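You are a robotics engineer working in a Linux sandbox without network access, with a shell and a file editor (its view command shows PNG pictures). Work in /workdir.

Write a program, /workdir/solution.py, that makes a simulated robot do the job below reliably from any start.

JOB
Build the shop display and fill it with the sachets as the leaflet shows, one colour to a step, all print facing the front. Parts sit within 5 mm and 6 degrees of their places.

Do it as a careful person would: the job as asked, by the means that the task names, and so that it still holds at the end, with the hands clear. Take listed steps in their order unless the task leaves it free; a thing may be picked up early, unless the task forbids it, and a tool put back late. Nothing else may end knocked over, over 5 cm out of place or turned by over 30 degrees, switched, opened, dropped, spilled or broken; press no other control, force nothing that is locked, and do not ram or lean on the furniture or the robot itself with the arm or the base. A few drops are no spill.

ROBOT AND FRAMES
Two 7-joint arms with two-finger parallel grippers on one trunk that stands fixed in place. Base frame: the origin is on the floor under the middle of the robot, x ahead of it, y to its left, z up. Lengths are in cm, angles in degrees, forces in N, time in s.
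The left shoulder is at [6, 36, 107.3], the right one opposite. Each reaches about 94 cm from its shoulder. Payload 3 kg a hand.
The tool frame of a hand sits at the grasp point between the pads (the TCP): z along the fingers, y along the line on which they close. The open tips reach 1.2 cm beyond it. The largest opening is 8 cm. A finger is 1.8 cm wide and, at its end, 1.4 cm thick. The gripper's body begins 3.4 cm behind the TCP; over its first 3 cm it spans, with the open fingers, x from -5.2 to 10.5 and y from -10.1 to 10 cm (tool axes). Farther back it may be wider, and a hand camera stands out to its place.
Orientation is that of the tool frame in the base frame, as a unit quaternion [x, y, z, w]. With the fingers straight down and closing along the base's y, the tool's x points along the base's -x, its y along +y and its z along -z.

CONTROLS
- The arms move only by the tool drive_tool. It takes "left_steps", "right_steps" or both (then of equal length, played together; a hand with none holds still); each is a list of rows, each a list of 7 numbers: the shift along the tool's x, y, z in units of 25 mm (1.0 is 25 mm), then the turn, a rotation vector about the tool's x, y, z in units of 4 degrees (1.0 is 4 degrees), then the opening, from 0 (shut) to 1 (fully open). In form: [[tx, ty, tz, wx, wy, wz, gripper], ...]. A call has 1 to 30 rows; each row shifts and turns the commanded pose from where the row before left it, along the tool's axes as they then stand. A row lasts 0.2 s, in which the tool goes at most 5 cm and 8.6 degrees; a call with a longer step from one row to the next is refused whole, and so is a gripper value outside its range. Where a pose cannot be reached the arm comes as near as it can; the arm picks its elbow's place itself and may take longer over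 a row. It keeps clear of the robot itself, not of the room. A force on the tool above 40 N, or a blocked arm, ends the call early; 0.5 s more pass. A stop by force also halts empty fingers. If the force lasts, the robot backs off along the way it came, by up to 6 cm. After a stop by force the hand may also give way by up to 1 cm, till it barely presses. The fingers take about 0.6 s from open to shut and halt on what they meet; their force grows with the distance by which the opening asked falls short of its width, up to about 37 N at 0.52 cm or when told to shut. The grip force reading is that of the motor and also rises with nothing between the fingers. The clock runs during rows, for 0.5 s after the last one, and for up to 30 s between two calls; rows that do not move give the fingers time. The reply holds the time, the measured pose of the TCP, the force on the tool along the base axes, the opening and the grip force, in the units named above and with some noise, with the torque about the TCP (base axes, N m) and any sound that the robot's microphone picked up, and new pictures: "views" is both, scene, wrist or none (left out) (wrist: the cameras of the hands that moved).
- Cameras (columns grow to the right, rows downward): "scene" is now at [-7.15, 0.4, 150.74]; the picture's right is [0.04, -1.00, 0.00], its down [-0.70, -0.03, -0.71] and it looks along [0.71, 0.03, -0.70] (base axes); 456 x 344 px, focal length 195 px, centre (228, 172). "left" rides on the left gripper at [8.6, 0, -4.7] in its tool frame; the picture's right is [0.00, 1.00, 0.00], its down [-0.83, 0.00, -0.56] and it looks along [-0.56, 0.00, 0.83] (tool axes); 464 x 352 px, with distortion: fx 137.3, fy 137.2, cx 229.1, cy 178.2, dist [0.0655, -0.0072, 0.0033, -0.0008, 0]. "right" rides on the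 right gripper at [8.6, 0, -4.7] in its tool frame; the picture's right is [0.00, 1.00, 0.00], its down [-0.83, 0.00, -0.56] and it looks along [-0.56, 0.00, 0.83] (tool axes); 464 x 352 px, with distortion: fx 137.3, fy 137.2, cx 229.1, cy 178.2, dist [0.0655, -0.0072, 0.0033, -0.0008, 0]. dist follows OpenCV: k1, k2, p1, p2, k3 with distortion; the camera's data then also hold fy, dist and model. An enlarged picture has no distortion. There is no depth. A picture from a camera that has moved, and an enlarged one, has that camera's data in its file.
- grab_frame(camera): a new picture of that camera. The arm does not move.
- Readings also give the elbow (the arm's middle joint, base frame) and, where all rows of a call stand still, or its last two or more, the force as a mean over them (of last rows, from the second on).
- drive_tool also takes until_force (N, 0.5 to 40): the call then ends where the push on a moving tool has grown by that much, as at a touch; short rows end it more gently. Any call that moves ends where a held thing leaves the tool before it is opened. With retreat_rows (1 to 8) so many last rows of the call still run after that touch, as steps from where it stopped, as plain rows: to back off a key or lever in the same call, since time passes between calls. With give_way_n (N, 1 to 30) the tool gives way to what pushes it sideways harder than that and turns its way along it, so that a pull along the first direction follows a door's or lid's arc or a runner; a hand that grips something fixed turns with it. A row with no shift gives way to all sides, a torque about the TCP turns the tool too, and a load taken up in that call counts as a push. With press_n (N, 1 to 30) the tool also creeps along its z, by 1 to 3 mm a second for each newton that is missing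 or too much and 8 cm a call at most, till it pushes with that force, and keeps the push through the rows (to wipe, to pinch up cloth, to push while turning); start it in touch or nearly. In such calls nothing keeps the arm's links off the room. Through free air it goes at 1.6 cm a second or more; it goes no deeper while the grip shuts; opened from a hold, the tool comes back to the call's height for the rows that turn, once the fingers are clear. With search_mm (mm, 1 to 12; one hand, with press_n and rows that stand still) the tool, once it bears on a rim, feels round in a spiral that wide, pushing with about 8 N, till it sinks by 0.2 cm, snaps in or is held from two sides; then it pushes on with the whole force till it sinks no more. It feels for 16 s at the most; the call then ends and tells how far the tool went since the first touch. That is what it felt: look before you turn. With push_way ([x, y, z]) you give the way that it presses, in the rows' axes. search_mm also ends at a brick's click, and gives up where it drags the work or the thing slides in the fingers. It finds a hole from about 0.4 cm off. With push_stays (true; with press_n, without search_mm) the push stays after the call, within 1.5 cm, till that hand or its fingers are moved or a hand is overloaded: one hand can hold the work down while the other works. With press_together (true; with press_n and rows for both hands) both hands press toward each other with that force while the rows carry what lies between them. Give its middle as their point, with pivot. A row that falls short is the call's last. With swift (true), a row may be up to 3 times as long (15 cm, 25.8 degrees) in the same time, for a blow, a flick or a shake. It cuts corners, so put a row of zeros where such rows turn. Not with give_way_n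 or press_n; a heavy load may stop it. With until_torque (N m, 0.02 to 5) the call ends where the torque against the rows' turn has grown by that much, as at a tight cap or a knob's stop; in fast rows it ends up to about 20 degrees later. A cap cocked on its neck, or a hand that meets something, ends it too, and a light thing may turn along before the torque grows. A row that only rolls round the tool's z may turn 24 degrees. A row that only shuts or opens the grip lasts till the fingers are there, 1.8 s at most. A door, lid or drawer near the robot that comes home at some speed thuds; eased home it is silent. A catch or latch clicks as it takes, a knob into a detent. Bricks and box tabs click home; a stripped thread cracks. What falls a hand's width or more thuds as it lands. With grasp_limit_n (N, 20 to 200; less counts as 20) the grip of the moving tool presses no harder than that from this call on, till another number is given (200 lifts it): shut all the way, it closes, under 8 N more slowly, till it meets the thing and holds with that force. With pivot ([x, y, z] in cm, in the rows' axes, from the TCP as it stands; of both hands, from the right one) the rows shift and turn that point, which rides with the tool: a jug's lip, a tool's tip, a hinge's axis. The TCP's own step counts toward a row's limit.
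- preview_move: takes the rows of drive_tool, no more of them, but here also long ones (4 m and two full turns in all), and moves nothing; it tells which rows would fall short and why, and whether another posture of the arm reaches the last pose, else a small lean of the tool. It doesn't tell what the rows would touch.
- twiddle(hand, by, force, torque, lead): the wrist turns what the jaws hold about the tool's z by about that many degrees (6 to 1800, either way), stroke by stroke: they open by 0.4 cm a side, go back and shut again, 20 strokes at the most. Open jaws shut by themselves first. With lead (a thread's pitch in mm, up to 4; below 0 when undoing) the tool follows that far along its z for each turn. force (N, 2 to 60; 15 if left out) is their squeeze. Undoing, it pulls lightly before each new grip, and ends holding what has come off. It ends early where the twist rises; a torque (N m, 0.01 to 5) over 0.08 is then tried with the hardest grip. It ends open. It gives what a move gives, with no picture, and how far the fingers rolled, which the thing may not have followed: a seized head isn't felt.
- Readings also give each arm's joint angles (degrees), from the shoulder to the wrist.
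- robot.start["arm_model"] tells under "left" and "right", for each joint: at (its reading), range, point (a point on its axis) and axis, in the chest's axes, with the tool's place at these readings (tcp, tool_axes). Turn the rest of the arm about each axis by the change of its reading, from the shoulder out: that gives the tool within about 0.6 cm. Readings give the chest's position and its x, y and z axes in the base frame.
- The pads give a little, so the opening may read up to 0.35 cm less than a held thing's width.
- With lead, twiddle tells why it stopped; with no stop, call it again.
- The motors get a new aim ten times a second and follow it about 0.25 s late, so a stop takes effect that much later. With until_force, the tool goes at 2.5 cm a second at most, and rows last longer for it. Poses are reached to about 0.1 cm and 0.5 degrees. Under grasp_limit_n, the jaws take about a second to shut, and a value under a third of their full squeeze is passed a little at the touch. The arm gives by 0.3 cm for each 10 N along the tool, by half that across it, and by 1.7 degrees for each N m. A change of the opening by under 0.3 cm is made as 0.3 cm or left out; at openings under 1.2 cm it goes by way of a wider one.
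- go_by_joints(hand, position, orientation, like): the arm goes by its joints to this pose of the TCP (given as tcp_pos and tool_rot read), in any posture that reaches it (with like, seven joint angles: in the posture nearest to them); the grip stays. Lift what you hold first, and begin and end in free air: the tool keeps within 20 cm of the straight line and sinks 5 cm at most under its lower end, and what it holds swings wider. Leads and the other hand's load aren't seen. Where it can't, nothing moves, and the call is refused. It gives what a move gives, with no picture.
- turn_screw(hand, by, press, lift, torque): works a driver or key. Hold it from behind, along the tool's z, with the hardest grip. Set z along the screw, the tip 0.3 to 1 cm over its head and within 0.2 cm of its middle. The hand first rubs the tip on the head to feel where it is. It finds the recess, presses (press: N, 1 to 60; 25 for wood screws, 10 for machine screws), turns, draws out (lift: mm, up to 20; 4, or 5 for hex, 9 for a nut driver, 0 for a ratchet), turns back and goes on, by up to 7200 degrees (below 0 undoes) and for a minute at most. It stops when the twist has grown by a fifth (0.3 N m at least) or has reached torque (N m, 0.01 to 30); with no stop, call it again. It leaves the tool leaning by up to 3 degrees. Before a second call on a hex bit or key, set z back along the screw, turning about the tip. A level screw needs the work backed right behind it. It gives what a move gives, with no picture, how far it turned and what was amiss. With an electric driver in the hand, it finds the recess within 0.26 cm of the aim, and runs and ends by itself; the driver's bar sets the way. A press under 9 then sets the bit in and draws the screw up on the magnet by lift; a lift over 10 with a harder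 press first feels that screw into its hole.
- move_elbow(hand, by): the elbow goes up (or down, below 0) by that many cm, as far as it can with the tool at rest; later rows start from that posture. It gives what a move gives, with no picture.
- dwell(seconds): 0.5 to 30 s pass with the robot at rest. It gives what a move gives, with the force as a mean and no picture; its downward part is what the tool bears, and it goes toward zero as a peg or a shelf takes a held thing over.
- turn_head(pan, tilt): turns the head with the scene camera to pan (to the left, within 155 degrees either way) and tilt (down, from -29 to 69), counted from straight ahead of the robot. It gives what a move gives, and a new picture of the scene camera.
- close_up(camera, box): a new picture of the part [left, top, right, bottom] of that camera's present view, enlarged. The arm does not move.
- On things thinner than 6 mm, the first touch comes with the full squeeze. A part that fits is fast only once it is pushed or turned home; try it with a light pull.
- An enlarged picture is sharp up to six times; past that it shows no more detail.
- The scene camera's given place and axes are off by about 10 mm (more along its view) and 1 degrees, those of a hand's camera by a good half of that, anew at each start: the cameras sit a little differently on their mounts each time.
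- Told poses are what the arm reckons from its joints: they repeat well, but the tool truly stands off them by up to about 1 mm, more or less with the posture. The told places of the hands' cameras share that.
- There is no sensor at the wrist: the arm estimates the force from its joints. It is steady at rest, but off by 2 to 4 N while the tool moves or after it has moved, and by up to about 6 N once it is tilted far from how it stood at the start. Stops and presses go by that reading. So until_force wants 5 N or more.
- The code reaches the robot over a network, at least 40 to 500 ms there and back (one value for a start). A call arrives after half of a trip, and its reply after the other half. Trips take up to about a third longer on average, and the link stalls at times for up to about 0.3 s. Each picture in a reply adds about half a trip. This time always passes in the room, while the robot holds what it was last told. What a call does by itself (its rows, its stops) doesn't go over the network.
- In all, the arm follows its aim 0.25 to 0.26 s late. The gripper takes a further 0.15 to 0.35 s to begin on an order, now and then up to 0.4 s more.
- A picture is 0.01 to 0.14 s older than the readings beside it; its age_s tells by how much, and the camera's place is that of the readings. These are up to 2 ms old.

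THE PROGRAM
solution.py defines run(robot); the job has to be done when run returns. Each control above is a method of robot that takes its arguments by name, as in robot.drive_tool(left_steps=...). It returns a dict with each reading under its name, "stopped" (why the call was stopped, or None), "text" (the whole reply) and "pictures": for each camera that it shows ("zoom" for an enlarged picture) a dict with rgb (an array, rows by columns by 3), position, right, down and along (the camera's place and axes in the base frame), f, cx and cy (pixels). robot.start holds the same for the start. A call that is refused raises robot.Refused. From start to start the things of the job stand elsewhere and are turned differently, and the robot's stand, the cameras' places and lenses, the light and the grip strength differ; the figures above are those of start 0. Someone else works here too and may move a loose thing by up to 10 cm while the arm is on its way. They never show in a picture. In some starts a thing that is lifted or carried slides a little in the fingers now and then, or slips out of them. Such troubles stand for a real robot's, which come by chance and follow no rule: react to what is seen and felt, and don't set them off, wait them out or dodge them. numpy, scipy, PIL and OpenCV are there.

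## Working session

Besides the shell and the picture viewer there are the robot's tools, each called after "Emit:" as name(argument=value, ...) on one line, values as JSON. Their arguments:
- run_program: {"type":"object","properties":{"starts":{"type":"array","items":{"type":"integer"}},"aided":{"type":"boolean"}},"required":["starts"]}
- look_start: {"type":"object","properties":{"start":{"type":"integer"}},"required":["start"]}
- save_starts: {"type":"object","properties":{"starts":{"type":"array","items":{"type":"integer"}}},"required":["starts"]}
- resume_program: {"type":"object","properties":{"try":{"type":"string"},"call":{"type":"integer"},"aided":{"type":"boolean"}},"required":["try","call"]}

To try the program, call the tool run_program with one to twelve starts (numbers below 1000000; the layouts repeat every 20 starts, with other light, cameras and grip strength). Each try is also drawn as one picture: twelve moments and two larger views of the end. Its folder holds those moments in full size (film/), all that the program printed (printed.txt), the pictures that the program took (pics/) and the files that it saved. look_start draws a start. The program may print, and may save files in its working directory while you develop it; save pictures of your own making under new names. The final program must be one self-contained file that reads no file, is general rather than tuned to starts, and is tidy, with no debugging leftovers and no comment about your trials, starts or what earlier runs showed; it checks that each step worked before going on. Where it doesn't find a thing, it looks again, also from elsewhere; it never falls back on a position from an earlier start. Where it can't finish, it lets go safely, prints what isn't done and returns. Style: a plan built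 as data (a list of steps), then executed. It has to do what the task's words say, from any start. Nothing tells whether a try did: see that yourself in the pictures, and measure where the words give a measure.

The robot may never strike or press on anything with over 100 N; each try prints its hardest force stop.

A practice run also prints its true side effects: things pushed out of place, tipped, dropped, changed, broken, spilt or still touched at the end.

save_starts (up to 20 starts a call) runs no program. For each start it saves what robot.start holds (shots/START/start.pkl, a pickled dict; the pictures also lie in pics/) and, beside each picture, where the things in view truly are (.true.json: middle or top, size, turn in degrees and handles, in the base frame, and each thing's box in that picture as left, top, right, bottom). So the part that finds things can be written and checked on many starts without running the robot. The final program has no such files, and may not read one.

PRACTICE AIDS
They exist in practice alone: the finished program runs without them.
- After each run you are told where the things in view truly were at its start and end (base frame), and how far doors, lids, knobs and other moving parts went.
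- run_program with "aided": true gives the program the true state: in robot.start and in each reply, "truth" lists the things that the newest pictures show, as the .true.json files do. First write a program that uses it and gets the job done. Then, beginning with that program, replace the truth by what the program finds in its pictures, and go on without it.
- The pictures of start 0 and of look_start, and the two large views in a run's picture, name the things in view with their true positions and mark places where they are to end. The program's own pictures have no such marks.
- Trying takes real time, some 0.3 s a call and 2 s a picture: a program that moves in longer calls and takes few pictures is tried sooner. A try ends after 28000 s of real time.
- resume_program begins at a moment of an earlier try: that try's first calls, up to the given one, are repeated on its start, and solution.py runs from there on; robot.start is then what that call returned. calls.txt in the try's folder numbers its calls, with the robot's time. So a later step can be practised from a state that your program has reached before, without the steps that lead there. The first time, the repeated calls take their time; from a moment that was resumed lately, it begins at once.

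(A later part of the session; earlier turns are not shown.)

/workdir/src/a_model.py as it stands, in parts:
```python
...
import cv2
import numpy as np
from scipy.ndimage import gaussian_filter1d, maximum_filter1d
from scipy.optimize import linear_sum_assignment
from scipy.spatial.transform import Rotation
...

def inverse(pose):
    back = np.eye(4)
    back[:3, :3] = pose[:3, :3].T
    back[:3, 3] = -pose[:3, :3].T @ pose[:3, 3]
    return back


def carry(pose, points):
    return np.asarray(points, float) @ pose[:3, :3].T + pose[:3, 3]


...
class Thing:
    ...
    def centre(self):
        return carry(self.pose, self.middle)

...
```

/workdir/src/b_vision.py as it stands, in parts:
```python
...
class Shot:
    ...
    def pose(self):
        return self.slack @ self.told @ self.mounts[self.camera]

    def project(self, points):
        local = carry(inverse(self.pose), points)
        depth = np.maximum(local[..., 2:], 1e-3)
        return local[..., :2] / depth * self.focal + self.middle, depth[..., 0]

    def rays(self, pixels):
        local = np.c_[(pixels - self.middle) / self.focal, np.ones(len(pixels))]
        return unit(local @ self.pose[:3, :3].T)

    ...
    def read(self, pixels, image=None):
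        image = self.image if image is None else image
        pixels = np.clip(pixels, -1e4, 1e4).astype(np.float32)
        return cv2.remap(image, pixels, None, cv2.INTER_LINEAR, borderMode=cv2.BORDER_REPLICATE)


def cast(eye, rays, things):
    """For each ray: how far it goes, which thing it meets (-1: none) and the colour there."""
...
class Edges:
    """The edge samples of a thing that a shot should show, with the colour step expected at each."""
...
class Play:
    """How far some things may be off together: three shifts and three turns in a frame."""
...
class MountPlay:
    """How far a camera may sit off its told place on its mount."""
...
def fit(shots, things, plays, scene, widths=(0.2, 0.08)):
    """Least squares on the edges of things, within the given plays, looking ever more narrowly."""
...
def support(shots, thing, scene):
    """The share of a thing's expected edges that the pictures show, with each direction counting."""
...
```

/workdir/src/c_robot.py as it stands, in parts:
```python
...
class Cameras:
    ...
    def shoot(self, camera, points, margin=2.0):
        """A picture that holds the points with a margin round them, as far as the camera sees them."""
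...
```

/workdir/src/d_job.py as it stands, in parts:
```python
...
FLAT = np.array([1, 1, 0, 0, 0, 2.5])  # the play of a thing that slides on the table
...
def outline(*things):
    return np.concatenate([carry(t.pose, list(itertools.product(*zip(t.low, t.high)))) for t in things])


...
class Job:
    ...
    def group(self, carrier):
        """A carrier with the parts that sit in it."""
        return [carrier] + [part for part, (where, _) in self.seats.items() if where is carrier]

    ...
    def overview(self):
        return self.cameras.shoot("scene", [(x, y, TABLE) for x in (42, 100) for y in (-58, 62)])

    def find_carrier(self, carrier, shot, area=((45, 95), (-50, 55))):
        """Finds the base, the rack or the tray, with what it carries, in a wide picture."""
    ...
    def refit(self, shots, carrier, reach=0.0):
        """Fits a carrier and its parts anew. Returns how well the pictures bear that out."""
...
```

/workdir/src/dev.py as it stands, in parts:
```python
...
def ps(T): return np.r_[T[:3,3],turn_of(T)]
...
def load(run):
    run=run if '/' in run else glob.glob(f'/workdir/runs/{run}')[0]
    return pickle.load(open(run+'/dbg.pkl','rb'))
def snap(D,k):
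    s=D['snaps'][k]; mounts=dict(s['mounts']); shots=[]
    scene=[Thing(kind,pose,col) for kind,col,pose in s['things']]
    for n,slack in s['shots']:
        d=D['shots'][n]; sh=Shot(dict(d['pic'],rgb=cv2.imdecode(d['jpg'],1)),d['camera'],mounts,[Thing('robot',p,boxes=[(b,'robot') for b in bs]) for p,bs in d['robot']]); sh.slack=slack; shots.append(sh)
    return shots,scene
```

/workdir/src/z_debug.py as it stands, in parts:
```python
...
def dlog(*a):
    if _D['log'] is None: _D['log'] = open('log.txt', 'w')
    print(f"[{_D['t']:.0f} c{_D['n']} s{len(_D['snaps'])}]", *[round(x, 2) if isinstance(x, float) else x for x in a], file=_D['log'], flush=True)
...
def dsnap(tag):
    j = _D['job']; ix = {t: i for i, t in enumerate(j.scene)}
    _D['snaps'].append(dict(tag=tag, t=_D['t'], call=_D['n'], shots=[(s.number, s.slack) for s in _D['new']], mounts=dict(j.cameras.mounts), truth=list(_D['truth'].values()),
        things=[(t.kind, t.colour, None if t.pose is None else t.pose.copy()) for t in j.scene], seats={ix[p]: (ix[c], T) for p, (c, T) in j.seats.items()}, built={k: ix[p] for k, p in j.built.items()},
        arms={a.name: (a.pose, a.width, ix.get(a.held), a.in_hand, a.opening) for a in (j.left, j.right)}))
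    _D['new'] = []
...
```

```bash
cd /workdir && cat src/d_job.py
```

```text
# ---------------------------------------------------------------------------- the job

FLAT = np.array([1, 1, 0, 0, 0, 2.5])  # the play of a thing that slides on the table
SEATED = {  # the play of a part in its slot
    "side": (0.06, 0.02, 0.02, 1.5, 0.05, 0.1), "rail": (0.04, 0.1, 0.03, 0.1, 0.8, 0.15),
    "sachet": (0.03, 0.08, 0.02, 0.1, 2.5, 0.2), "header": (0.03, 0.15, 0.02, 0.05, 1.5, 0.1),
    "tag": (0.04, 0.07, 0.02, 0.1, 2.0, 0.2),
}
DEPTH = {"side": 1.4, "rail": 1.8, "sachet": 2.4, "header": 3.4, "tag": 1.4}  # of its slot in the display
THICKNESS = {"side": 0.6, "rail": 2.2, "sachet": 0.4, "header": 0.4, "tag": 7.0}
STEP_COLOURS = ("green", "red", "yellow", "blue", "orange")


def outline(*things):
    return np.concatenate([carry(t.pose, list(itertools.product(*zip(t.low, t.high)))) for t in things])


def leaning(angle, height=1.0):
    """A plate leaning toward the front in its slot."""
    return shift(z=height) @ turn(y=-angle) @ shift(z=-height)


class Job:
    def __init__(self, robot):
        self.robot = robot
        self.left, self.right = Arm(robot, "left"), Arm(robot, "right")
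        self.cameras = Cameras(robot, {"left": self.left, "right": self.right})
        self.base, self.rack, self.tray, self.header = (Thing(kind) for kind in ("base", "rack", "tray", "header"))
        self.sides = [Thing("side") for _ in RACK_SIDES]
        self.rails = [Thing("rail") for _ in STEPS]
        self.sachets = [Thing("sachet", colour="kraft") for _ in RACK]
        self.tags = [Thing("tag", colour=colour) for colour in ("white", "black")]
        self.parts = self.sides + self.rails + self.sachets + [self.header] + self.tags
        self.scene = [self.base, self.rack, self.tray] + self.parts
        places = zip(self.sides + self.sachets + [self.header], RACK_SIDES + RACK + [RACK_HEADER])
        self.seats = {part: (self.rack, shift(x, y, FLOOR)) for part, (x, y) in places}
        self.seats.update({tag: (self.tray, shift(x, y, FLOOR)) for tag, (x, y) in zip(self.tags, TRAY_TAGS)})
        self.built = {}
        djob(self)  #D

    def other(self, arm):
        return self.right if arm is self.left else self.left

    def group(self, carrier):
        """A carrier with the parts that sit in it."""
        return [carrier] + [part for part, (where, _) in self.seats.items() if where is carrier]

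    # ------------------------------------------------------------------------ moving about

    def path_room(self, arm, poses, opening=None, ignore=()):
        """The least clearance of the hand and its load over some tool poses."""
        others = [t for t in self.scene if t is not arm.held and t not in ignore]
        others.append(hand_at(self.other(arm).pose, self.other(arm).width))
        hand = hand_at(arm.pose, arm.width if opening is None else opening)
        least = np.inf
        for pose in poses:
            hand.pose = pose
            least = min(least, room(hand, others))
            if arm.held:
                arm.held.pose = pose @ arm.in_hand
                least = min(least, room(arm.held, others))
        arm.stands_at(arm.pose)
        return least

    def travel(self, arm, target):
        """Goes up as far as the things in between need, across, and down to the target."""
        start = arm.aim
        for height in np.arange(max(start[2, 3], target[2, 3]), 122, 1.5):
            over = [shift(z=height - pose[2, 3]) @ pose for pose in (start, target)]
            if self.path_room(arm, over[:1] + arm.between(*over, 2.0, 10.0)) > 1.5:
                break
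        arm.glide(*over, target, step=2.5 if arm.held else 4.0)

    def park(self, arm):
        arm.opening = OPEN
        self.travel(arm, shift(52, 62 * arm.side, 104) @ DOWN)
        arm.unwind()

    def view_pose(self, arm, target, yaw, slant, distance, lean=0.0):
        """The tool pose whose camera sees a point from a distance, slanting from straight above."""
        eye = carry(shift(*target) @ turn(z=yaw) @ turn(y=-slant), (0, 0, distance))
        tool = turn(z=yaw) @ turn(y=-lean) @ DOWN
        return shift(*eye - (tool @ arm.camera)[:3, 3]) @ tool

    def watch(self, arm):
        """Sets a free hand's camera beside the display, to watch what the other hand brings."""
        target = self.view_pose(arm, carry(self.base.pose, (0, 0, 9)), yaw_of(self.base.pose) - 52 * arm.side, 62, 38, 22)
        if gap(arm.pose, target)[0] > 1.5:
            arm.opening = OPEN
            self.travel(arm, target)

    # ------------------------------------------------------------------------ finding things

    def overview(self):
        return self.cameras.shoot("scene", [(x, y, TABLE) for x in (42, 100) for y in (-58, 62)])

    def find_carrier(self, carrier, shot, area=((45, 95), (-50, 55))):
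        """Finds the base, the rack or the tray, with what it carries, in a wide picture."""
        parts = self.group(carrier)[1:]
        for part in parts:
            part.pose = None
        boxes = boxes_of(carrier.kind, None)
        if carrier is self.rack:
            boxes = boxes[:1] + [(limits + self.seats[part][1][:3, 3], colour) for part in parts
                                 if part.kind == "header" for limits, colour in boxes_of(part.kind, part.colour)]
        lies = [shift(z=TABLE) @ turn(z=yaw) for yaw in range(-16, 17, 4)]
        whole = Thing(carrier.kind, boxes=boxes)
        x, y, _ = sweep(shot, whole, [], lies, area, 1.0)[0][:3, 3]
        carrier.pose = sweep(shot, whole, [], lies, (around(x, 3), around(y, 3)), 0.5)[0]
        for part in parts:
            part.pose = carrier.pose @ self.seats[part][1]
        self.refit([shot], carrier, 1.0)

    def refit(self, shots, carrier, reach=0.0):
        """Fits a carrier and its parts anew. Returns how well the pictures bear that out."""
        group = self.group(carrier)
        if reach:
            seek(shots, Play(group, 0.6 * reach * FLAT), self.scene, 2 * reach)
        plays = [Play(group, 0.4 * FLAT)] + [Play([part], SEATED[part.kind]) for part in group[1:]]
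        fit(shots, group, plays, self.scene, (0.35, 0.15, 0.08))
        return support(shots, carrier, self.scene)

    def survey(self):
        for arm in (self.left, self.right):
            self.park(arm)
        self.cameras.turn_head(0, 45)
        shot = self.overview()
        for carrier in (self.base, self.rack, self.tray):
            self.find_carrier(carrier, shot)
            close = self.cameras.shoot("scene", outline(*self.group(carrier)), 3)
            rating = self.refit([close], carrier, 1.0)
            dlog("survey", carrier, ps(carrier.pose), rating)  #D
        dsnap("survey")  #D

    def calibrate(self, arm):
        """Looks at the base from several sides, to learn how the hand's camera sits on its mount."""
        shots, plays = [], []
        mount = MountPlay(self.cameras.mounts, arm.name, [0.6] * 3 + [0.7] * 3)
        first = arm is self.left
        for yaw, slant, distance, lean in ((-20, 35, 34, 10), (40, 30, 32, 0), (100, 30, 32, 0), (52, 55, 42, 25)):
            centre = carry(self.base.pose, (-2, 0, 2))
            target = self.view_pose(arm, centre, -yaw * arm.side, slant, distance, lean)
            while arm.stretch(target) > 68:
                target = shift(-1, 0.3 * arm.side) @ target
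            self.travel(arm, target)
            shots.append(self.cameras.shoot(arm.name, outline(self.base), 1.0 if shots else 3.0))
            plays.append(ShotPlay(shots[-1:], [0.03] * 3 + [0.05] * 3))
            if len(shots) == 1 and first:
                seek(shots, Play([self.base], (1.5, 1.5, 0.3, 0, 0, 2)), self.scene, 4)
                self.base.pose[2, 3] = TABLE
            fit(shots, [self.base], [Play([self.base], FLAT), mount], self.scene, (0.8, 0.4, 0.2, 0.08))
        fit(shots, [self.base], [Play([self.base], FLAT), mount] + plays, self.scene, (0.1, 0.06))
        dlog("calib", arm.name, ps(self.cameras.mounts[arm.name]), ps(self.base.pose), [round(support([s], self.base, self.scene), 2) for s in shots])  #D
        dsnap("calib")  #D
        if support(shots, self.base, self.scene) < 0.6:
            raise Trouble(f"the {arm.name} camera does not show the base where it was expected")

    def calibrate_head(self):
        """Sets the head camera's mount by the base, and moves what it has found along with it."""
        self.park(self.left)
        shot = self.cameras.shoot("scene", outline(self.base), 5)
        known = self.base.pose
        seek([shot], Play([self.base], 1.5 * FLAT), self.scene, 4)
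        fit([shot], [self.base], [Play([self.base], FLAT)], self.scene)
        correction = known @ inverse(self.base.pose)
        self.cameras.mounts["scene"] = inverse(shot.told) @ correction @ shot.pose
        for thing in self.scene:
            if thing.pose is not None:
                thing.pose = correction @ thing.pose

    def band_colour(self, shots, sachet):
        """The colour of a sachet's band against that of its paper."""
        values = []
        for shot in shots:
            points = carry(sachet.pose, [(-0.06, y, z) for y in np.linspace(-3.8, 3.8, 15) for z in (8.2, 8.5, 9.0, 9.9)])
            pixels = shot.project(points)[0]
            things = [sachet] + [t for t in self.scene if t is not sachet and t.pose is not None] + shot.robot_parts
            free = shot.shows(pixels) & (cast(shot.pose[:3, 3], shot.rays(pixels), things)[1] == 0)
            values += list(shot.read(pixels[None])[0][free])
        if len(values) < 10:
            raise Trouble("a sachet's colour band is hidden")
        return np.median(values, axis=0)

    def read_rack(self):
        arm, shots = self.right, []
        for y, slant in ((4, 42), (-12, 32)):
            self.travel(arm, self.view_pose(arm, carry(self.rack.pose, (0, y, 10)), yaw_of(self.rack.pose), slant, 30, 5))
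            shots.append(self.cameras.shoot(arm.name, outline(*self.group(self.rack)), 1.5))
        rating = self.refit(shots, self.rack, 1.5)
        seen = np.array([self.band_colour(shots, sachet) for sachet in self.sachets])
        wanted = features([COLOURS[name] for name in STEP_COLOURS * 2])
        costs = np.linalg.norm((seen - seen.mean(0))[:, None] - (wanted - wanted.mean(0)), axis=2)
        for sachet, number in zip(self.sachets, linear_sum_assignment(costs ** 2)[1]):
            sachet.dress(STEP_COLOURS[number % 5])
        rating = self.refit(shots, self.rack)
        dlog("rack", ps(self.rack.pose), rating, [s.colour for s in self.sachets], costs.min(1).max(), [round(support(shots, p, self.scene), 2) for p in self.group(self.rack)])  #D
        dsnap("rack")  #D

    def read_tray(self):
        arm, shots = self.left, []
        for y in (9, -7):
            target = self.view_pose(arm, carry(self.tray.pose, (0, y, 2)), yaw_of(self.tray.pose), 25, 34)
            while arm.stretch(target) > 68:
                target = shift(-1) @ target
            self.travel(arm, target)
            shots.append(self.cameras.shoot(arm.name, carry(self.tray.pose, [(x, y, 1) for x in (-22, 16) for y in (-16, 20)])))
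        rating = self.refit(shots, self.tray, 1.5)
        x, y, _ = self.tray.pose[:3, 3]
        lies = [shift(z=TABLE + FLOOR) @ turn(z=yaw_of(self.tray.pose) + 90 + yaw) for yaw in range(-21, 22, 3)]
        for rail, pose in zip(self.rails, sweep(shots[0], self.rails[0], self.scene, lies, (around(x + 2, 6), around(y, 14)), 0.4, 5)):
            rail.pose = pose
        for rail in self.rails:
            seek(shots, Play([rail], (0.2, 0.5, 0, 0, 0, 1.5)), self.scene, 1.2)
        fit(shots, self.rails, [Play([rail], 0.4 * FLAT) for rail in self.rails], self.scene)
        dlog("tray", ps(self.tray.pose), rating, [(ps(p.pose), round(support(shots, p, self.scene), 2)) for p in self.rails + self.tags])  #D
        dsnap("tray")  #D

    # ------------------------------------------------------------------------ sliding the carriers

    def drag(self, arm, carrier, spot, way):
        """Slides a carrier over the table under two fingertips."""
        if np.linalg.norm(way) < 1:
            return
        touch = carrier.pose @ shift(*spot) @ shift(z=TIP) @ DOWN
        arm.opening = 6.0
        self.travel(arm, shift(z=1) @ touch)
        arm.move(shift(z=-0.6) @ touch, step=0.2, until_force=8)
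        start = arm.aim
        arm.move(start, start, start, shift(*way) @ start, step=0.6, press_n=12)
        for thing in self.group(carrier):
            thing.pose = shift(*way) @ thing.pose
        arm.aim = arm.pose
        arm.glide(shift(z=5) @ arm.pose)
        self.travel(arm, self.view_pose(arm, carry(carrier.pose, (0, 0, 2)), yaw_of(carrier.pose), 30, 30))
        rating = self.refit([self.cameras.shoot(arm.name, outline(carrier), 3)], carrier, 2.0)
        dlog("dragged", carrier, way, ps(carrier.pose), rating)  #D
        dsnap("drag")  #D

    def draw_base_near(self):
        """Slides the base toward the robot till both hands reach its back with the fingers straight down."""
        start, best = self.base.pose, None
        for angle in range(-16, 17, 2):
            way, clearances = np.zeros(3), []
            while (self.right.stretch(self.base.pose @ shift(HEADER_X, 0, 31) @ DOWN) > 68
                   or self.left.stretch(self.base.pose @ shift(STEPS[-1][0], 0, 14) @ DOWN) > 67):
                way += carry(turn(z=angle), (-1, 0, 0))
                self.base.pose = shift(*way) @ start
                clearances.append(min(1.5, *(clearance(self.base, t) for t in [self.rack, self.tray] + self.rails)))
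            self.base.pose = start
            rating = np.mean(clearances + [0]) + min(clearances + [9]) - 0.003 * abs(angle)
            if best is None or rating > best[0]:
                best = rating, way
        self.drag(self.right if start[1, 3] < 0 else self.left, self.base, (-5, 0, 2), best[1])

    # ------------------------------------------------------------------------ picking

    def look_at_part(self, arm, part):
        shot = self.cameras.shoot(arm.name, outline(part), 3.0)
        if part in self.seats:
            self.refit([shot], self.seats[part][0])
        else:
            fit([shot], [part], [Play([part], 0.4 * FLAT)], self.scene, (0.35, 0.15, 0.08))
        rating = support([shot], part, self.scene)
        dlog("look", part, rating, dtruth(part))  #D
        dsnap("look")  #D
        return rating

    def grip_poses(self, arm, part):
        """Where the open fingers come down, where they shut, the way out, and their opening."""
        up = part.pose[:3, 2]
        if part.kind == "side":
            grip = part.pose @ shift(3.1, 0, 8.6) @ turn(y=-12) @ DOWN
            return grip, grip, 2.2 * up, 2.2
        if part.kind == "tag":
            grip = part.pose @ shift(0, 0, 3.3) @ turn(y=-30) @ DOWN
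            return grip, grip, 2.0 * up, OPEN
        if part.kind == "header":
            grip = part.pose @ shift(0, 0, 16.8) @ turn(z=90) @ DOWN
            return grip, grip, 2.8 * up, 3.0
        if part.kind == "rail":
            if part.pose[0, 1] > 0:
                part.pose = part.pose @ turn(z=180)
            for offset in np.arange(0, 7, 0.5):
                grip = part.pose @ shift(0, offset, 2.7) @ turn(z=-90) @ DOWN
                if arm.stretch(grip) < 70.5:
                    break
            return grip, grip, 1.0 * up, 3.6
        seat = self.rack.pose @ self.seats[part][1]
        for lean in range(2, 32):
            top = carry(part.pose, (-0.04 * min(lean - 2, 10), 0, 9.8))
            entry = shift(*top - seat[:3, 3]) @ seat @ turn(y=-lean) @ turn(z=90) @ DOWN
            if clearance(hand_at(entry, 1.9), self.header) > 0.35:
                break
        for lean in range(2, 20):
            sachet = seat @ leaning(min(lean, 8))
            grip = sachet @ shift(z=9.8) @ turn(y=min(lean, 8) - lean) @ turn(z=90) @ DOWN
            if clearance(hand_at(grip, 0.4), self.header) > 0.1:
                break
        return entry, grip, 2.8 * sachet[:3, 2], 1.9

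    def pick(self, arm, part):
        entry, grip, out, arm.opening = self.grip_poses(arm, part)
        self.travel(arm, shift(z=5) @ entry)
        self.look_at_part(arm, part)
        entry, grip, out, _ = self.grip_poses(arm, part)
        arm.glide(shift(z=4) @ entry)
        if not arm.move(entry, grip, step=0.5, angle=3, until_force=9):
            raise Trouble(f"the fingers met something over the {part}")
        arm.set_opening(0.0)
        if abs(arm.width - THICKNESS[part.kind] + 0.1) > 0.25:
            raise Trouble(f"the fingers did not close on the {part}")
        if part.kind == "sachet":
            part.pose = shift(*part.pose[:3, 1] * carry(inverse(part.pose), arm.pose[:3, 3])[1] * -1) @ arm.pose @ inverse(shift(z=9.8) @ turn(z=90) @ DOWN)
        self.seats.pop(part, None)
        in_hand = inverse(arm.pose) @ part.pose
        arm.held, arm.in_hand = part, self.squared(part, in_hand)
        arm.move(shift(*out) @ arm.aim, step=0.5)

    @staticmethod
    def squared(part, in_hand):
        """A part's pose in the hand once the pads have squared and centred it."""
        axis = np.abs(in_hand[1, :3]).argmax()
        normal = in_hand[:3, axis] * np.sign(in_hand[1, axis])
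        in_hand = turn(*np.degrees(np.cross(normal, (0, 1, 0)))) @ in_hand
        return shift(y=-carry(in_hand, part.middle)[1]) @ in_hand

    # ------------------------------------------------------------------------ inserting

    def goal(self, place):
        """The pose that a part is to have, going by where the parts that carry it stand."""
        kind, *where = place
        if kind == "side":
            return self.base.pose @ shift(SIDE_X, where[0] * SIDE_Y, FLOOR)
        if kind == "tag":
            return self.base.pose @ shift(TAG_X, where[0] * TAG_Y, FLOOR)
        if kind == "sachet":
            rail = inverse(self.base.pose) @ self.built["rail", where[0]].pose
            x, y, _ = carry(rail, (0, 0, 2.8))
            return self.base.pose @ shift(x, y + where[1] * POCKET_Y, FLOOR + STEPS[where[0]][1])
        x, z = STEPS[where[0]] if kind == "rail" else (HEADER_X, HEADER_Z)
        mouths = [carry(inverse(self.base.pose) @ self.built["side", s].pose, (x - SIDE_X, 0, z + DEPTH[kind])) for s in (1, -1)]
        x, y, _ = np.mean(mouths, axis=0)
        dlog("mouths", mouths)  #D
        return self.base.pose @ (shift(x, y, FLOOR + z - RAIL_FLOOR) if kind == "rail" else shift(x, 0, FLOOR + z))

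    def look_at_display(self, arm, focus):
        """Fits the display, and the held part if there is one, to pictures from all three cameras."""
        group = self.group(self.base)
        shots = [self.cameras.shoot(arm.name, focus, 3.0),
                 self.cameras.shoot(self.other(arm).name, np.r_[focus, outline(self.base)], 1.0),
                 self.cameras.shoot("scene", np.r_[focus, outline(self.base)], 1.0)]
        plays = [Play(group, 0.3 * FLAT)] + [Play([part], SEATED[part.kind]) for part in group[1:]]
        plays += [ShotPlay([shot], [size] * 3 + [0.1] * 3) for shot, size in zip(shots, (0.03, 0.12, 0.3))]
        if arm.held:
            group.append(arm.held)
            plays.append(Play([arm.held], (0.3, 0.01, 0.3, 0.3, 3, 0.3), arm.pose))
        fit(shots, group, plays, self.scene, (0.35, 0.15, 0.08))
        if arm.held:
            dlog("inhand", ps(inverse(arm.pose) @ arm.held.pose @ inverse(arm.in_hand)), [round(support([s], arm.held, self.scene), 2) for s in shots], dtruth(arm.held), dtruth(self.base))  #D
            arm.in_hand = inverse(arm.pose) @ arm.held.pose
        dsnap("display")  #D
        return shots

    @staticmethod
    def way_in(kind):
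        """Poses of a part, from its goal, that lead into the slot. Plates go in with one corner first."""
        depth = DEPTH[kind]
        if kind in ("rail", "header"):
            return [shift(z=depth + 0.3), shift(z=depth - 0.6)]
        half = {"side": 9.0, "sachet": 4.1, "tag": 3.5}[kind]
        frame = turn(z=90) if kind == "side" else np.eye(4)
        tilt = np.degrees(0.7 / (2 * half))

        def corner_at(y, z, angle):
            return frame @ shift(0, y - half, depth + z) @ turn(x=angle) @ shift(0, half) @ inverse(frame)

        return [corner_at(0.25, 0.3, tilt), corner_at(0.25, -0.4, tilt), corner_at(-0.1, -0.4, tilt),
                corner_at(-0.12, -0.45, 0), corner_at(0, -0.7, 0)]

    def insert(self, arm, place):
        part = arm.held
        hover = shift(z=DEPTH[part.kind] + 1.0)
        self.travel(arm, self.goal(place) @ hover @ inverse(arm.in_hand))
        for attempt in range(5):
            self.look_at_display(arm, np.r_[outline(part), carry(self.goal(place), [(0, 0, 0)])])
            goal, to_tool = self.goal(place), inverse(arm.in_hand)
            way = [goal @ pose @ to_tool for pose in self.way_in(part.kind)]
            arm.move(way[0], way[0], step=0.3, angle=2)
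            foot = carry(arm.in_hand, (0, 0, 0))
            error = shift(*np.clip(carry(way[0], foot) - carry(arm.pose, foot), -0.2, 0.2) * 0.7)
            arm.move(*(error @ pose for pose in way[1:]), step=0.15, angle=1.2, until_force=9)
            depth = -carry(inverse(goal), part.pose[:3, 3])[2] + DEPTH[part.kind]
            dlog("entry", part, depth, error[:3, 3], arm.force)  #D
            if depth > 0.5:
                arm.move(error @ goal @ shift(z=0.05) @ to_tool, step=0.3, until_force=10)
                dlog("seat", ps(inverse(goal) @ part.pose), arm.force)  #D
                if carry(inverse(goal), part.pose[:3, 3])[2] < 0.4:
                    break
            arm.move(shift(z=(goal @ hover)[2, 3] - part.pose[2, 3]) @ arm.aim, step=0.5)
            arm.glide(goal @ hover @ to_tool)
        else:
            raise Trouble(f"the {part} does not go into its slot")
        arm.held = None
        arm.set_opening(min(THICKNESS[part.kind] + 1.0, OPEN))
        part.pose = goal
        self.built[place] = part
        self.seats[part] = self.base, inverse(self.base.pose) @ goal
        arm.move(shift(z=3) @ arm.aim, step=1.0)
        arm.opening = max(arm.opening, 3.0)
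        arm.glide(shift(z=4) @ arm.aim)
        shots = self.look_at_display(arm, outline(part))
        dlog("placed", place, [round(support([s], part, self.scene), 2) for s in shots], ps(inverse(self.base.pose) @ part.pose), dtruth(part), dtruth(self.base))  #D

    def install(self, place, colour=None):
        kind = place[0]
        arm = self.left if kind in ("rail", "tag") else self.right
        stock = [p for p in self.parts if p.kind == kind and p.colour == colour and p not in self.built.values()]
        part = min(stock, key=lambda p: abs(p.pose[1, 3] - self.base.pose[1, 3]))
        if kind == "header":
            reach = arm.stretch(shift(z=10) @ self.grip_poses(arm, part)[0])
            self.drag(arm, self.rack, (0, -4, 2.6), (min(69 - reach, 0), 0, 0))
        self.pick(arm, part)
        self.watch(self.other(arm))
        self.insert(arm, place)


def run(robot):
    job = Job(robot)
    job.survey()
    job.calibrate(job.left)
    job.calibrate_head()
    job.read_tray()
    job.park(job.left)
    job.calibrate(job.right)
    job.read_rack()
    job.draw_base_near()
    for side in (1, -1):
        job.install(("side", side))
    for step in range(5):
        job.install(("rail", step))
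    for step, colour in enumerate(STEP_COLOURS):
        for side in (1, -1):
            job.install(("sachet", step, side), colour)
    job.install(("header",))
    job.install(("tag", 1), "black")
    job.install(("tag", -1), "white")
    job.park(job.left)
    job.park(job.right)
```

```bash
cd /workdir && cat src/z_debug.py src/dev.py show.py build.py
```

```text
import pickle as _pk, time as _tm, traceback as _tb
np.set_printoptions(precision=2, suppress=True, linewidth=250, legacy='1.25')
_D = dict(log=None, t=0, shots=[], new=[], snaps=[], truth={}, job=None, n=0)
def ps(T): return np.r_[T[:3, 3], turn_of(T)]
def dlog(*a):
    if _D['log'] is None: _D['log'] = open('log.txt', 'w')
    print(f"[{_D['t']:.0f} c{_D['n']} s{len(_D['snaps'])}]", *[round(x, 2) if isinstance(x, float) else x for x in a], file=_D['log'], flush=True)
def dmove(arm, aim, reply, options):
    extra = {k: v for k, v in reply.items() if not k.startswith(('left_', 'right_', 'chest', 'head')) and 'joints allow' not in k and k not in ('t', 'text', 'pictures', 'truth', 'stopped')}
    dlog('  mv', arm.name[0], aim[:3, 3], 'err', arm.pose[:3, 3] - aim[:3, 3], round(gap(aim, arm.pose)[1], 1), 'F', arm.force, 'w', arm.width, 'q', arm.joints.astype(int), *(['STOP', reply['stopped'][:150]] if reply['stopped'] else []), *(['EXTRA', extra] if extra else []))
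def djob(job): _D['job'] = job
def dshot(shot, reply):
    shot.number = len(_D['shots']); _D['new'].append(shot)
    _D['shots'].append(dict(camera=shot.camera, pic={k: v for k, v in reply['pictures']['zoom'].items() if k != 'rgb'}, robot=[(p.pose, p.boxes) for p in shot.robot_parts],
                            jpg=cv2.imencode('.jpg', shot.rgb, [cv2.IMWRITE_JPEG_QUALITY, 96, cv2.IMWRITE_JPEG_SAMPLING_FACTOR, cv2.IMWRITE_JPEG_SAMPLING_FACTOR_444])[1]))
    if 'truth' in reply:
        if _D.get('tt') != _D['t']: _D['truth'] = {}
        _D['tt'] = _D['t']
        _D['truth'].update({tuple(t['centre']): t for t in reply['truth']})
def dtruth(part):
    l = [t for t in _D['truth'].values() if part.kind in t['name']]
    if not l or part.pose is None: return ''
    t = min(l, key=lambda t: np.linalg.norm(part.centre - t['centre']))
    return f"<{part.kind} est-true {part.centre - t['centre']} yaw {t['yaw']} tilt {t['tilt']}>"
def dsnap(tag):
    j = _D['job']; ix = {t: i for i, t in enumerate(j.scene)}
    _D['snaps'].append(dict(tag=tag, t=_D['t'], call=_D['n'], shots=[(s.number, s.slack) for s in _D['new']], mounts=dict(j.cameras.mounts), truth=list(_D['truth'].values()),
        things=[(t.kind, t.colour, None if t.pose is None else t.pose.copy()) for t in j.scene], seats={ix[p]: (ix[c], T) for p, (c, T) in j.seats.items()}, built={k: ix[p] for k, p in j.built.items()},
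        arms={a.name: (a.pose, a.width, ix.get(a.held), a.in_hand, a.opening) for a in (j.left, j.right)}))
    _D['new'] = []
class _Robot:
    def __init__(s, r): s._r = r; s.start = r.start; s.Refused = r.Refused
    def __getattr__(s, n):
        def f(**k):
            _D['n'] += 1
            r = getattr(s._r, n)(**k)
            _D['t'] = r.get('t', _D['t']); return r
        return f
_run = run
def run(robot):
    t0 = _tm.time()
    try: _run(_Robot(robot))
    except BaseException:
        dlog('CRASH', _tb.format_exc()); print(_tb.format_exc()[-700:])
    finally:
        dlog('END real', _tm.time() - t0, 'cpu', _tm.process_time())
        try:
            j = _D['job']; j.cameras.shoot('scene', np.r_[outline(j.base), carry(j.base.pose, [(9, 0, 28)])], 2); j.overview(); dsnap('end')
        except BaseException: pass
        _pk.dump(dict(shots=_D['shots'], snaps=_D['snaps']), open('dbg.pkl', 'wb'))
import pickle,time,sys
import glob
for _f in sorted(glob.glob('/workdir/src/[a-y]_*.py')): exec(compile(open(_f).read(),_f,'exec'))
np.set_printoptions(precision=2,suppress=True,linewidth=160)
def draw(shot,things,scene,k=2):
    im=cv2.resize(shot.rgb[...,::-1].copy(),None,fx=k,fy=k,interpolation=cv2.INTER_CUBIC)
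    for e in scanned_edges([shot],[t for t in things if t.pose is not None],scene,.3):
        w=.8+.07*e.scale; o,s=e.nearest(np.zeros(len(e)),w)
        for p,a,oo,ss,ww in zip(e.pixels,e.along,o,s,w):
            c=(0,255,0) if abs(oo)<1.3*ww and ss>.3 else (255,0,255)
            q=(p+.5)*k-.5
            cv2.line(im,tuple(((q-a*2.5)*16).astype(int)),tuple(((q+a*2.5)*16).astype(int)),c,1,cv2.LINE_AA,4)
    return im
def sheet(ims,cols,name='/workdir/pics/m.png'):
    h=max(i.shape[0] for i in ims);w=max(i.shape[1] for i in ims)
    M=np.zeros((h*((len(ims)+cols-1)//cols),w*cols,3),'u1')
    for n,i in enumerate(ims): M[n//cols*h:n//cols*h+i.shape[0],n%cols*w:n%cols*w+i.shape[1]]=i
    cv2.imwrite(name,M)
def ps(T): return np.r_[T[:3,3],turn_of(T)]
def faces(shots,thing,scene,extra=()):
    """least-squares offset of each box face"""
    rows={};A=[];b=[];W=[]
    for th in (thing,*extra):
      for e in scanned_edges(shots,[th],scene,.6):
        o,s=e.nearest(np.zeros(len(e)),.2*e.scale); J=e.slope(th.pose)[:,:3]; L=carry(inverse(th.pose),e.points)
        for i in range(len(e)):
            if s[i]<.4: continue
            A.append({rows.setdefault((k,round(L[i,k],2)),len(rows)):J[i,k]/e.scale[i] for k in range(3) if k!=e.axes[i]}); b.append(o[i]/e.scale[i]); W.append(e.weight[i])
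    M=np.zeros((len(A),len(rows)))
    for i,a in enumerate(A):
        for j,v in a.items(): M[i,j]=v
    b=np.array(b);x=np.zeros(len(rows))
    for c in (.3,.2,.1,.07,.05,.05):
        w=np.array(W)/(1+((b-M@x)/c)**2); x=np.linalg.solve(M.T@(w[:,None]*M)+.5*np.eye(len(x)),M.T@(w*b))
    n=(w[:,None]*M**2).sum(0)
    print(thing,' '.join(f"{'xyz'[k]}{v:g}:{x[j]:+.2f}" for (k,v),j in sorted(rows.items()) if n[j]>1.5))
def fingers(tool,w):
    return [Thing('robot',tool,boxes=[box(1.3,(s*(w/2-.3),s*(w/2+1.7)),(-1.5,1.5),'robot') for s in (1,-1)]+[box(1.4,(s*(w/2),s*(w/2+3)),(-4,-1),'robot') for s in (1,-1)]+[box(3.2,10.2,(-12,-3.3),'robot')])]
def load(run):
    run=run if '/' in run else glob.glob(f'/workdir/runs/{run}')[0]
    return pickle.load(open(run+'/dbg.pkl','rb'))
def snap(D,k):
    s=D['snaps'][k]; mounts=dict(s['mounts']); shots=[]
    scene=[Thing(kind,pose,col) for kind,col,pose in s['things']]
    for n,slack in s['shots']:
        d=D['shots'][n]; sh=Shot(dict(d['pic'],rgb=cv2.imdecode(d['jpg'],1)),d['camera'],mounts,[Thing('robot',p,boxes=[(b,'robot') for b in bs]) for p,bs in d['robot']]); sh.slack=slack; shots.append(sh)
    return shots,scene
"""show.py RUN cols scale snap... : overlays (prefix r = raw; N:i = only shot i) -> pics/m.png"""
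exec(open('/workdir/src/dev.py').read())
D=load(sys.argv[1]); ims=[]; k=float(sys.argv[3])
for a in sys.argv[4:]:
    raw=a[0]=='r'; a=a.lstrip('r').split(':'); shots,scene=snap(D,int(a[0]))
    for s in (shots if len(a)==1 else [shots[int(a[1])]]): ims.append(draw(s,[] if raw else scene,scene,k))
sheet(ims,int(sys.argv[2]))
"""build.py dev|final [extra.py]: joins src/[a-y]_*.py into solution.py (#D lines and z_debug only in dev)"""
import sys,glob
mode=sys.argv[1]
s=''.join(open(f).read() for f in sorted(glob.glob('/workdir/src/[a-y]_*.py')))
for f in sys.argv[2:]: s+='\n'+open(f).read()
if mode=='dev': s+=open('/workdir/src/z_debug.py').read()
else: s=''.join(l for l in s.splitlines(True) if not l.rstrip().endswith('#D'))
compile(s,'solution.py','exec'); open('/workdir/solution.py','w').write(s); print(len(s.splitlines()),'lines')
```

```bash
cd /workdir && grep -v "  mv" runs/009_start1/log.txt | cut -c1-400 | head -20; cat > /tmp/t.py <<'E'
exec(open('/workdir/src/dev.py').read())
D=load('009_start1'); shots,scene=snap(D,3)
for s in shots:
    eye=s.pose[:3,3]
    print(s.camera, eye, [carry(inverse(p.pose),eye) for p in s.robot_parts[3:4]])
    e=Edges(s,scene[0],scene); print(len(e))
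    px=s.project(scene[0].centre[None])[0]
    print(cast(eye,s.rays(px),s.robot_parts))
E
python3 /tmp/t.py; python3 show.py 009_start1 2 1.5 3
```

```text
[8 c5 s0] survey base [74.17  2.64 72.    0.    0.    2.53] 0.48
[8 c6 s0] survey rack [ 67.91 -22.5   72.     0.     0.     0.19] 0.54
[8 c7 s0] survey tray [73.34 31.5  72.    0.    0.   -2.54] 0.63
[24 c15 s1] calib left [-0.02 -0.42  0.74 -0.64  0.44 -0.2 ] [70.89  3.04 72.    0.    0.    2.74] [1.0, 0.87, 1.0, 0.83]
[32 c21 s2] tray [70.22 31.32 72.    0.    0.   -2.17] 0.75 [(array([73.47, 36.19, 72.6 ,  0.  ,  0.  , 87.89]), 0.93), (array([73.04, 26.18, 72.6 ,  0.  ,  0.  , 87.98]), 0.87), (array([73.66, 41.17, 72.6 ,  0.  ,  0.  , 87.93]), 0.88), (array([73.25, 31.18, 72.6 ,  0.  ,  0.  , 87.8 ]), 0.93), (array([72.86, 21.24, 72.6 ,  0.  ,  0.  , 87.68]), 0.91), (array([58.26, 37.29, 72.6 ,  0.01,  0.34, -
[51 c30 s3] calib right [ 0.01 -0.37  0.52 -0.55 -0.57 -0.2 ] [71.06  2.95 72.    0.    0.    2.87] [0.0, 0.0, 0.0, 0.0]
[51 c30 s4] CRASH Traceback (most recent call last):
  File "solution.py", line 1150, in run
    try: _run(_Robot(robot))
         ~~~~^^^^^^^^^^^^^^^
  File "solution.py", line 1092, in run
    job.calibrate(job.right)
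    ~~~~~~~~~~~~~^^^^^^^^^^^
  File "solution.py", line 814, in calibrate
    raise Trouble(f"the {arm.name} camera does not show the base where it was expected")
<run_path>.Trouble: the right camera does not show the base where it was expected

[51 c30 s4] END real 62.84 cpu 3.7
right [ 50.7    9.62 101.21] [array([ 8.51, -0.01, -4.08])]
0
(array([36.87]), array([-1]), array([[135., 138., 133.]]))
right [ 56.65  -7.42 101.03] [array([ 8.51, -0.01, -4.08])]
0
(array([34.54]), array([-1]), array([[135., 138., 133.]]))
right [ 71.86 -13.04 101.11] [array([ 8.51, -0.01, -4.08])]
0
(array([33.68]), array([-1]), array([[135., 138., 133.]]))
right [ 48.07 -24.21  97.5 ] [array([ 8.51, -0.01, -4.08])]
2
(array([45.23]), array([-1]), array([[135., 138., 133.]]))
```

View /workdir/pics/m.png

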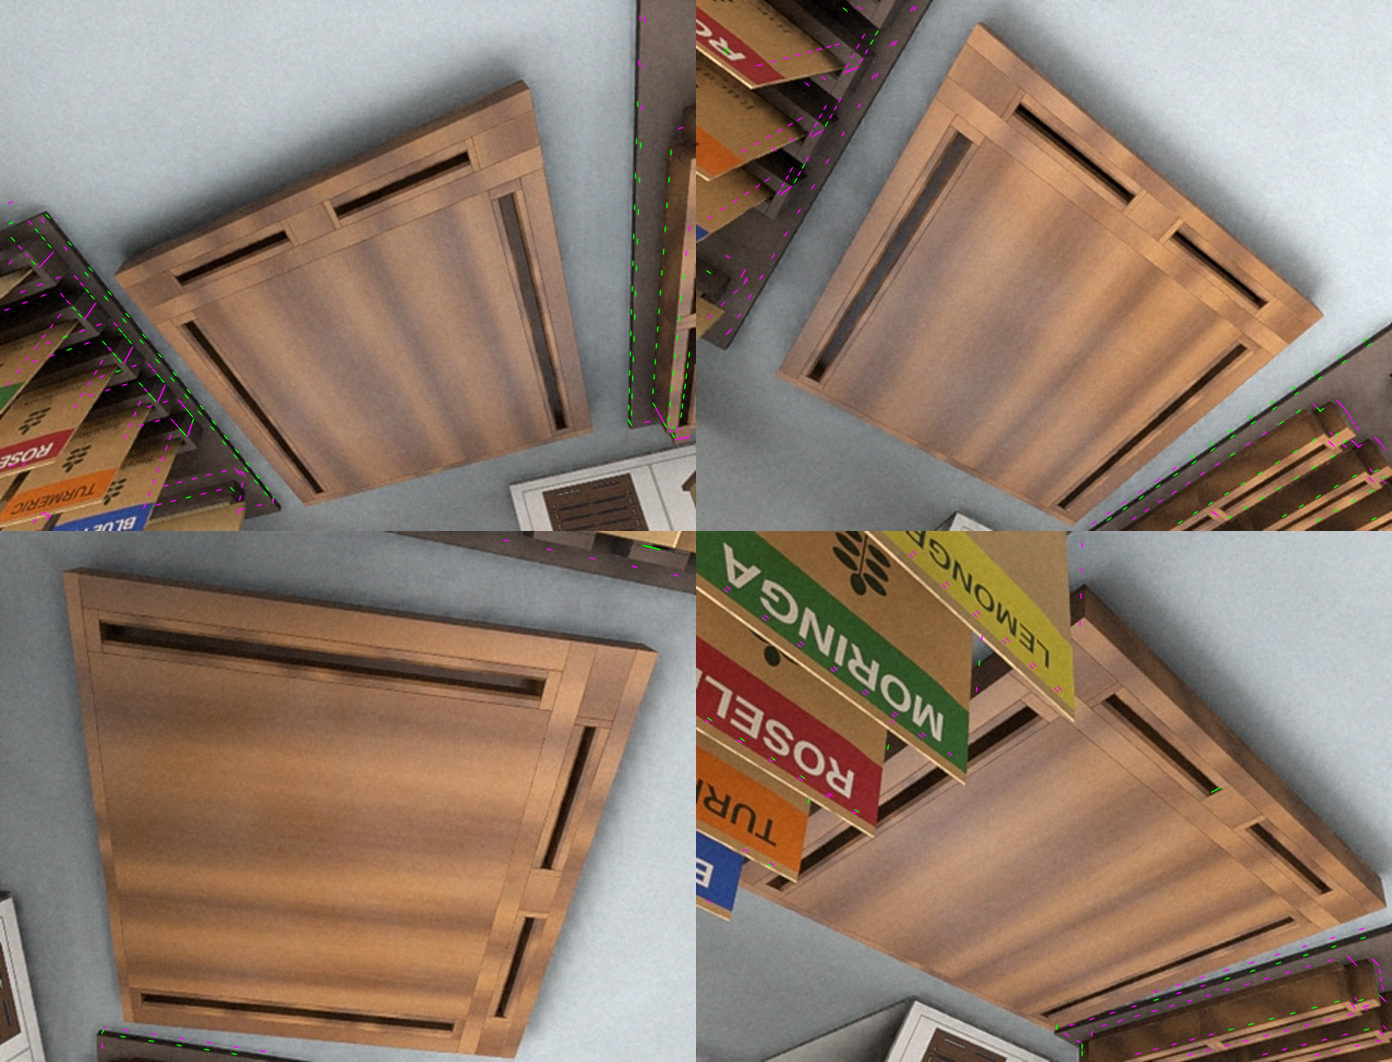

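```bash
cd /workdir && cat > /tmp/t.py <<'E'
exec(open('/workdir/src/dev.py').read())
D=load('009_start1')
for k in range(4):
    shots,scene=snap(D,k)
    print([f"{np.abs(t.pose[:3,:3]@t.pose[:3,:3].T-np.eye(3)).max():.1e}" for t in scene[:3]], ps(scene[1].pose))
print([ (t['name'],t['centre']) for t in D['snaps'][0]['truth']])
E
python3 /tmp/t.py; python3 show.py 009_start1 2 1.5 0
```

```text
['4.6e-14', '1.1e-14', '3.2e-14'] [ 67.91 -22.5   72.     0.     0.     0.19]
['4.6e-09', '1.1e-14', '3.2e-14'] [ 67.91 -22.5   72.     0.     0.     0.19]
['1.4e-07', '7.3e-08', '1.5e-06'] [ 64.13 -22.08  72.     0.     0.     0.12]
['4.6e-03', '7.3e-08', '1.5e-06'] [ 64.13 -22.08  72.     0.     0.     0.12]
[('display base', [70.9, 3.0, 73.0]), ('stepped side', [66.3, -35.3, 79.0]), ('stepped side', [66.3, -39.7, 79.0]), ('pocket rail', [73.7, 41.2, 74.0]), ('pocket rail', [73.5, 36.2, 74.0]), ('pocket rail', [73.3, 31.2, 74.0]), ('pocket rail', [73.2, 26.2, 74.0]), ('pocket rail', [73.0, 21.2, 74.0]), ('moringa sachet', [68.3, -26.4, 77.8]), ('moringa sachet', [61.1, -17.0, 77.8]), ('roselle sachet', [71.9, -26.4, 77.8]), ('roselle sachet', [64.7, -17.0, 77.8]), ('lemongrass sachet', [57.5, -17.0, 77.8]), ('lemongrass sachet', [64.7, -26.4, 77.8]), ('blue pea sachet', [61.1, -26.4, 77.8]), ('blue pea sachet', [71.9, -17.0, 77.8])]
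```

View /workdir/pics/m.png

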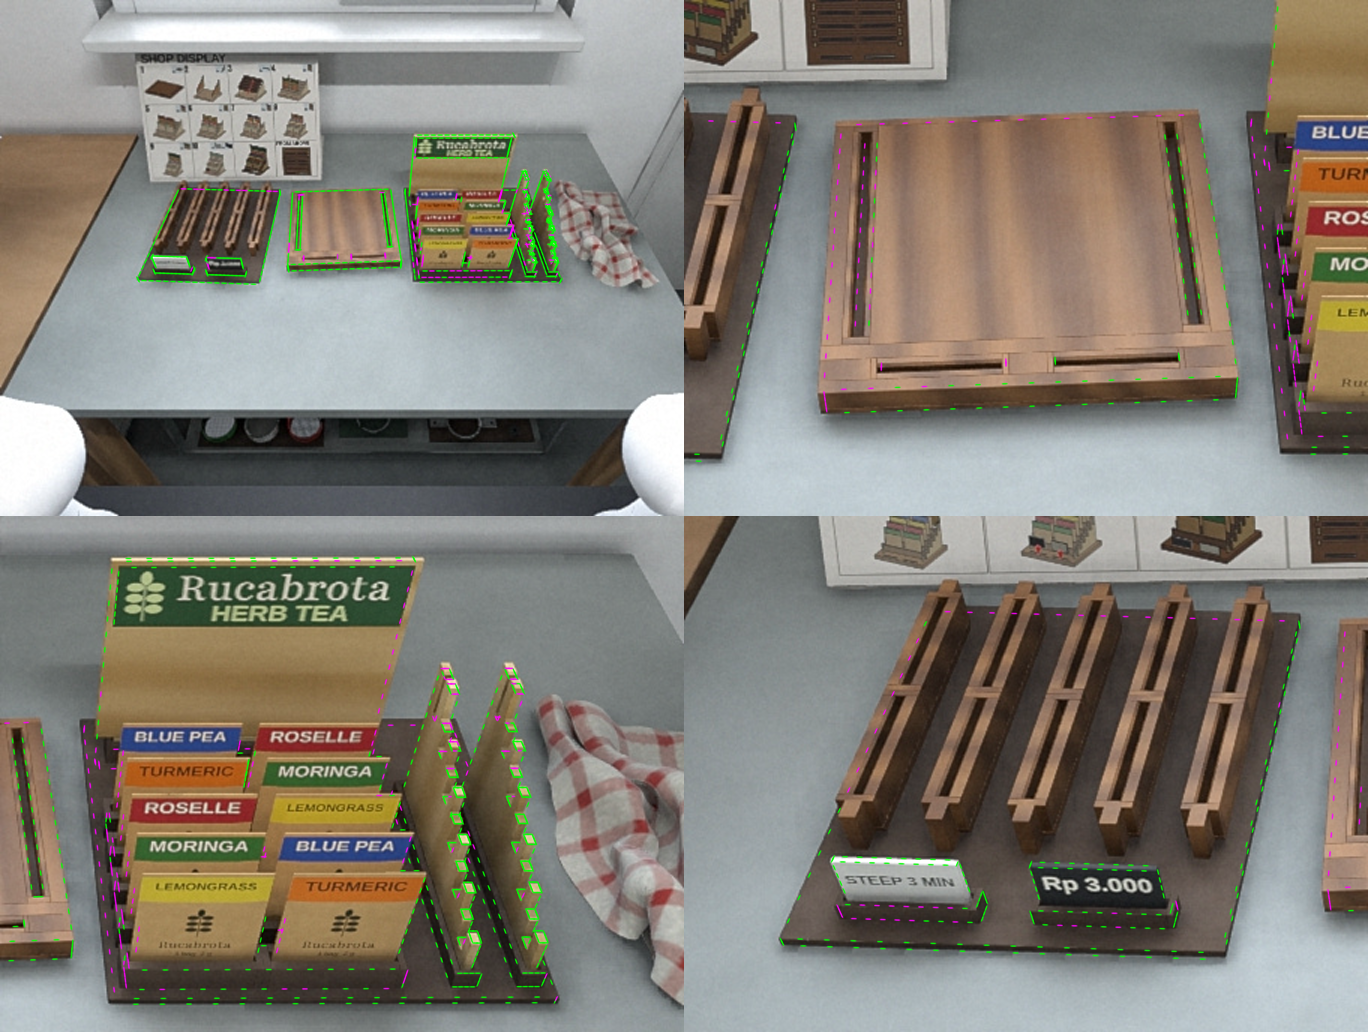

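```bash
cd /workdir && python3 - <<'E'
import re
p='src/a_model.py'; s=open(p).read()
s=s.replace('''def inverse(pose):
    back = np.eye(4)
    back[:3, :3] = pose[:3, :3].T
    back[:3, 3] = -pose[:3, :3].T @ pose[:3, 3]
    return back


''','')
s=s.replace("import numpy as np\n","import numpy as np\nfrom numpy.linalg import inv as inverse\n")
open(p,'w').write(s)
p='src/d_job.py'; s=open(p).read()
s=s.replace('''        shot = self.overview()
        for carrier in (self.base, self.rack, self.tray):
            self.find_carrier(carrier, shot)
            close = self.cameras.shoot("scene", outline(*self.group(carrier)), 3)
            rating = self.refit([close], carrier, 1.0)
            dlog("survey", carrier, ps(carrier.pose), rating)  #D
        dsnap("survey")  #D
''','''        wide, shots, carriers = self.overview(), [], (self.base, self.rack, self.tray)
        for carrier in carriers:
            self.find_carrier(carrier, wide)
            shots.append(self.cameras.shoot("scene", outline(*self.group(carrier)), 3))
            self.refit(shots[-1:], carrier, 1.0)
        plays = [Play(self.group(carrier), 4 * FLAT) for carrier in carriers]
        plays.append(MountPlay(self.cameras.mounts, "scene", (1.2, 1.2, 2.5, 1.2, 1.2, 1.2)))
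        fit(shots, [*carriers, self.header, *self.sides], plays, self.scene, (0.8, 0.4, 0.2, 0.1))
        dlog("survey", ps(self.cameras.mounts["scene"]), [(ps(c.pose), round(support(shots, c, self.scene), 2)) for c in carriers])  #D
        dsnap("survey")  #D
''')
open(p,'w').write(s)
E
python3 build.py dev
```

```text
1155 lines
```

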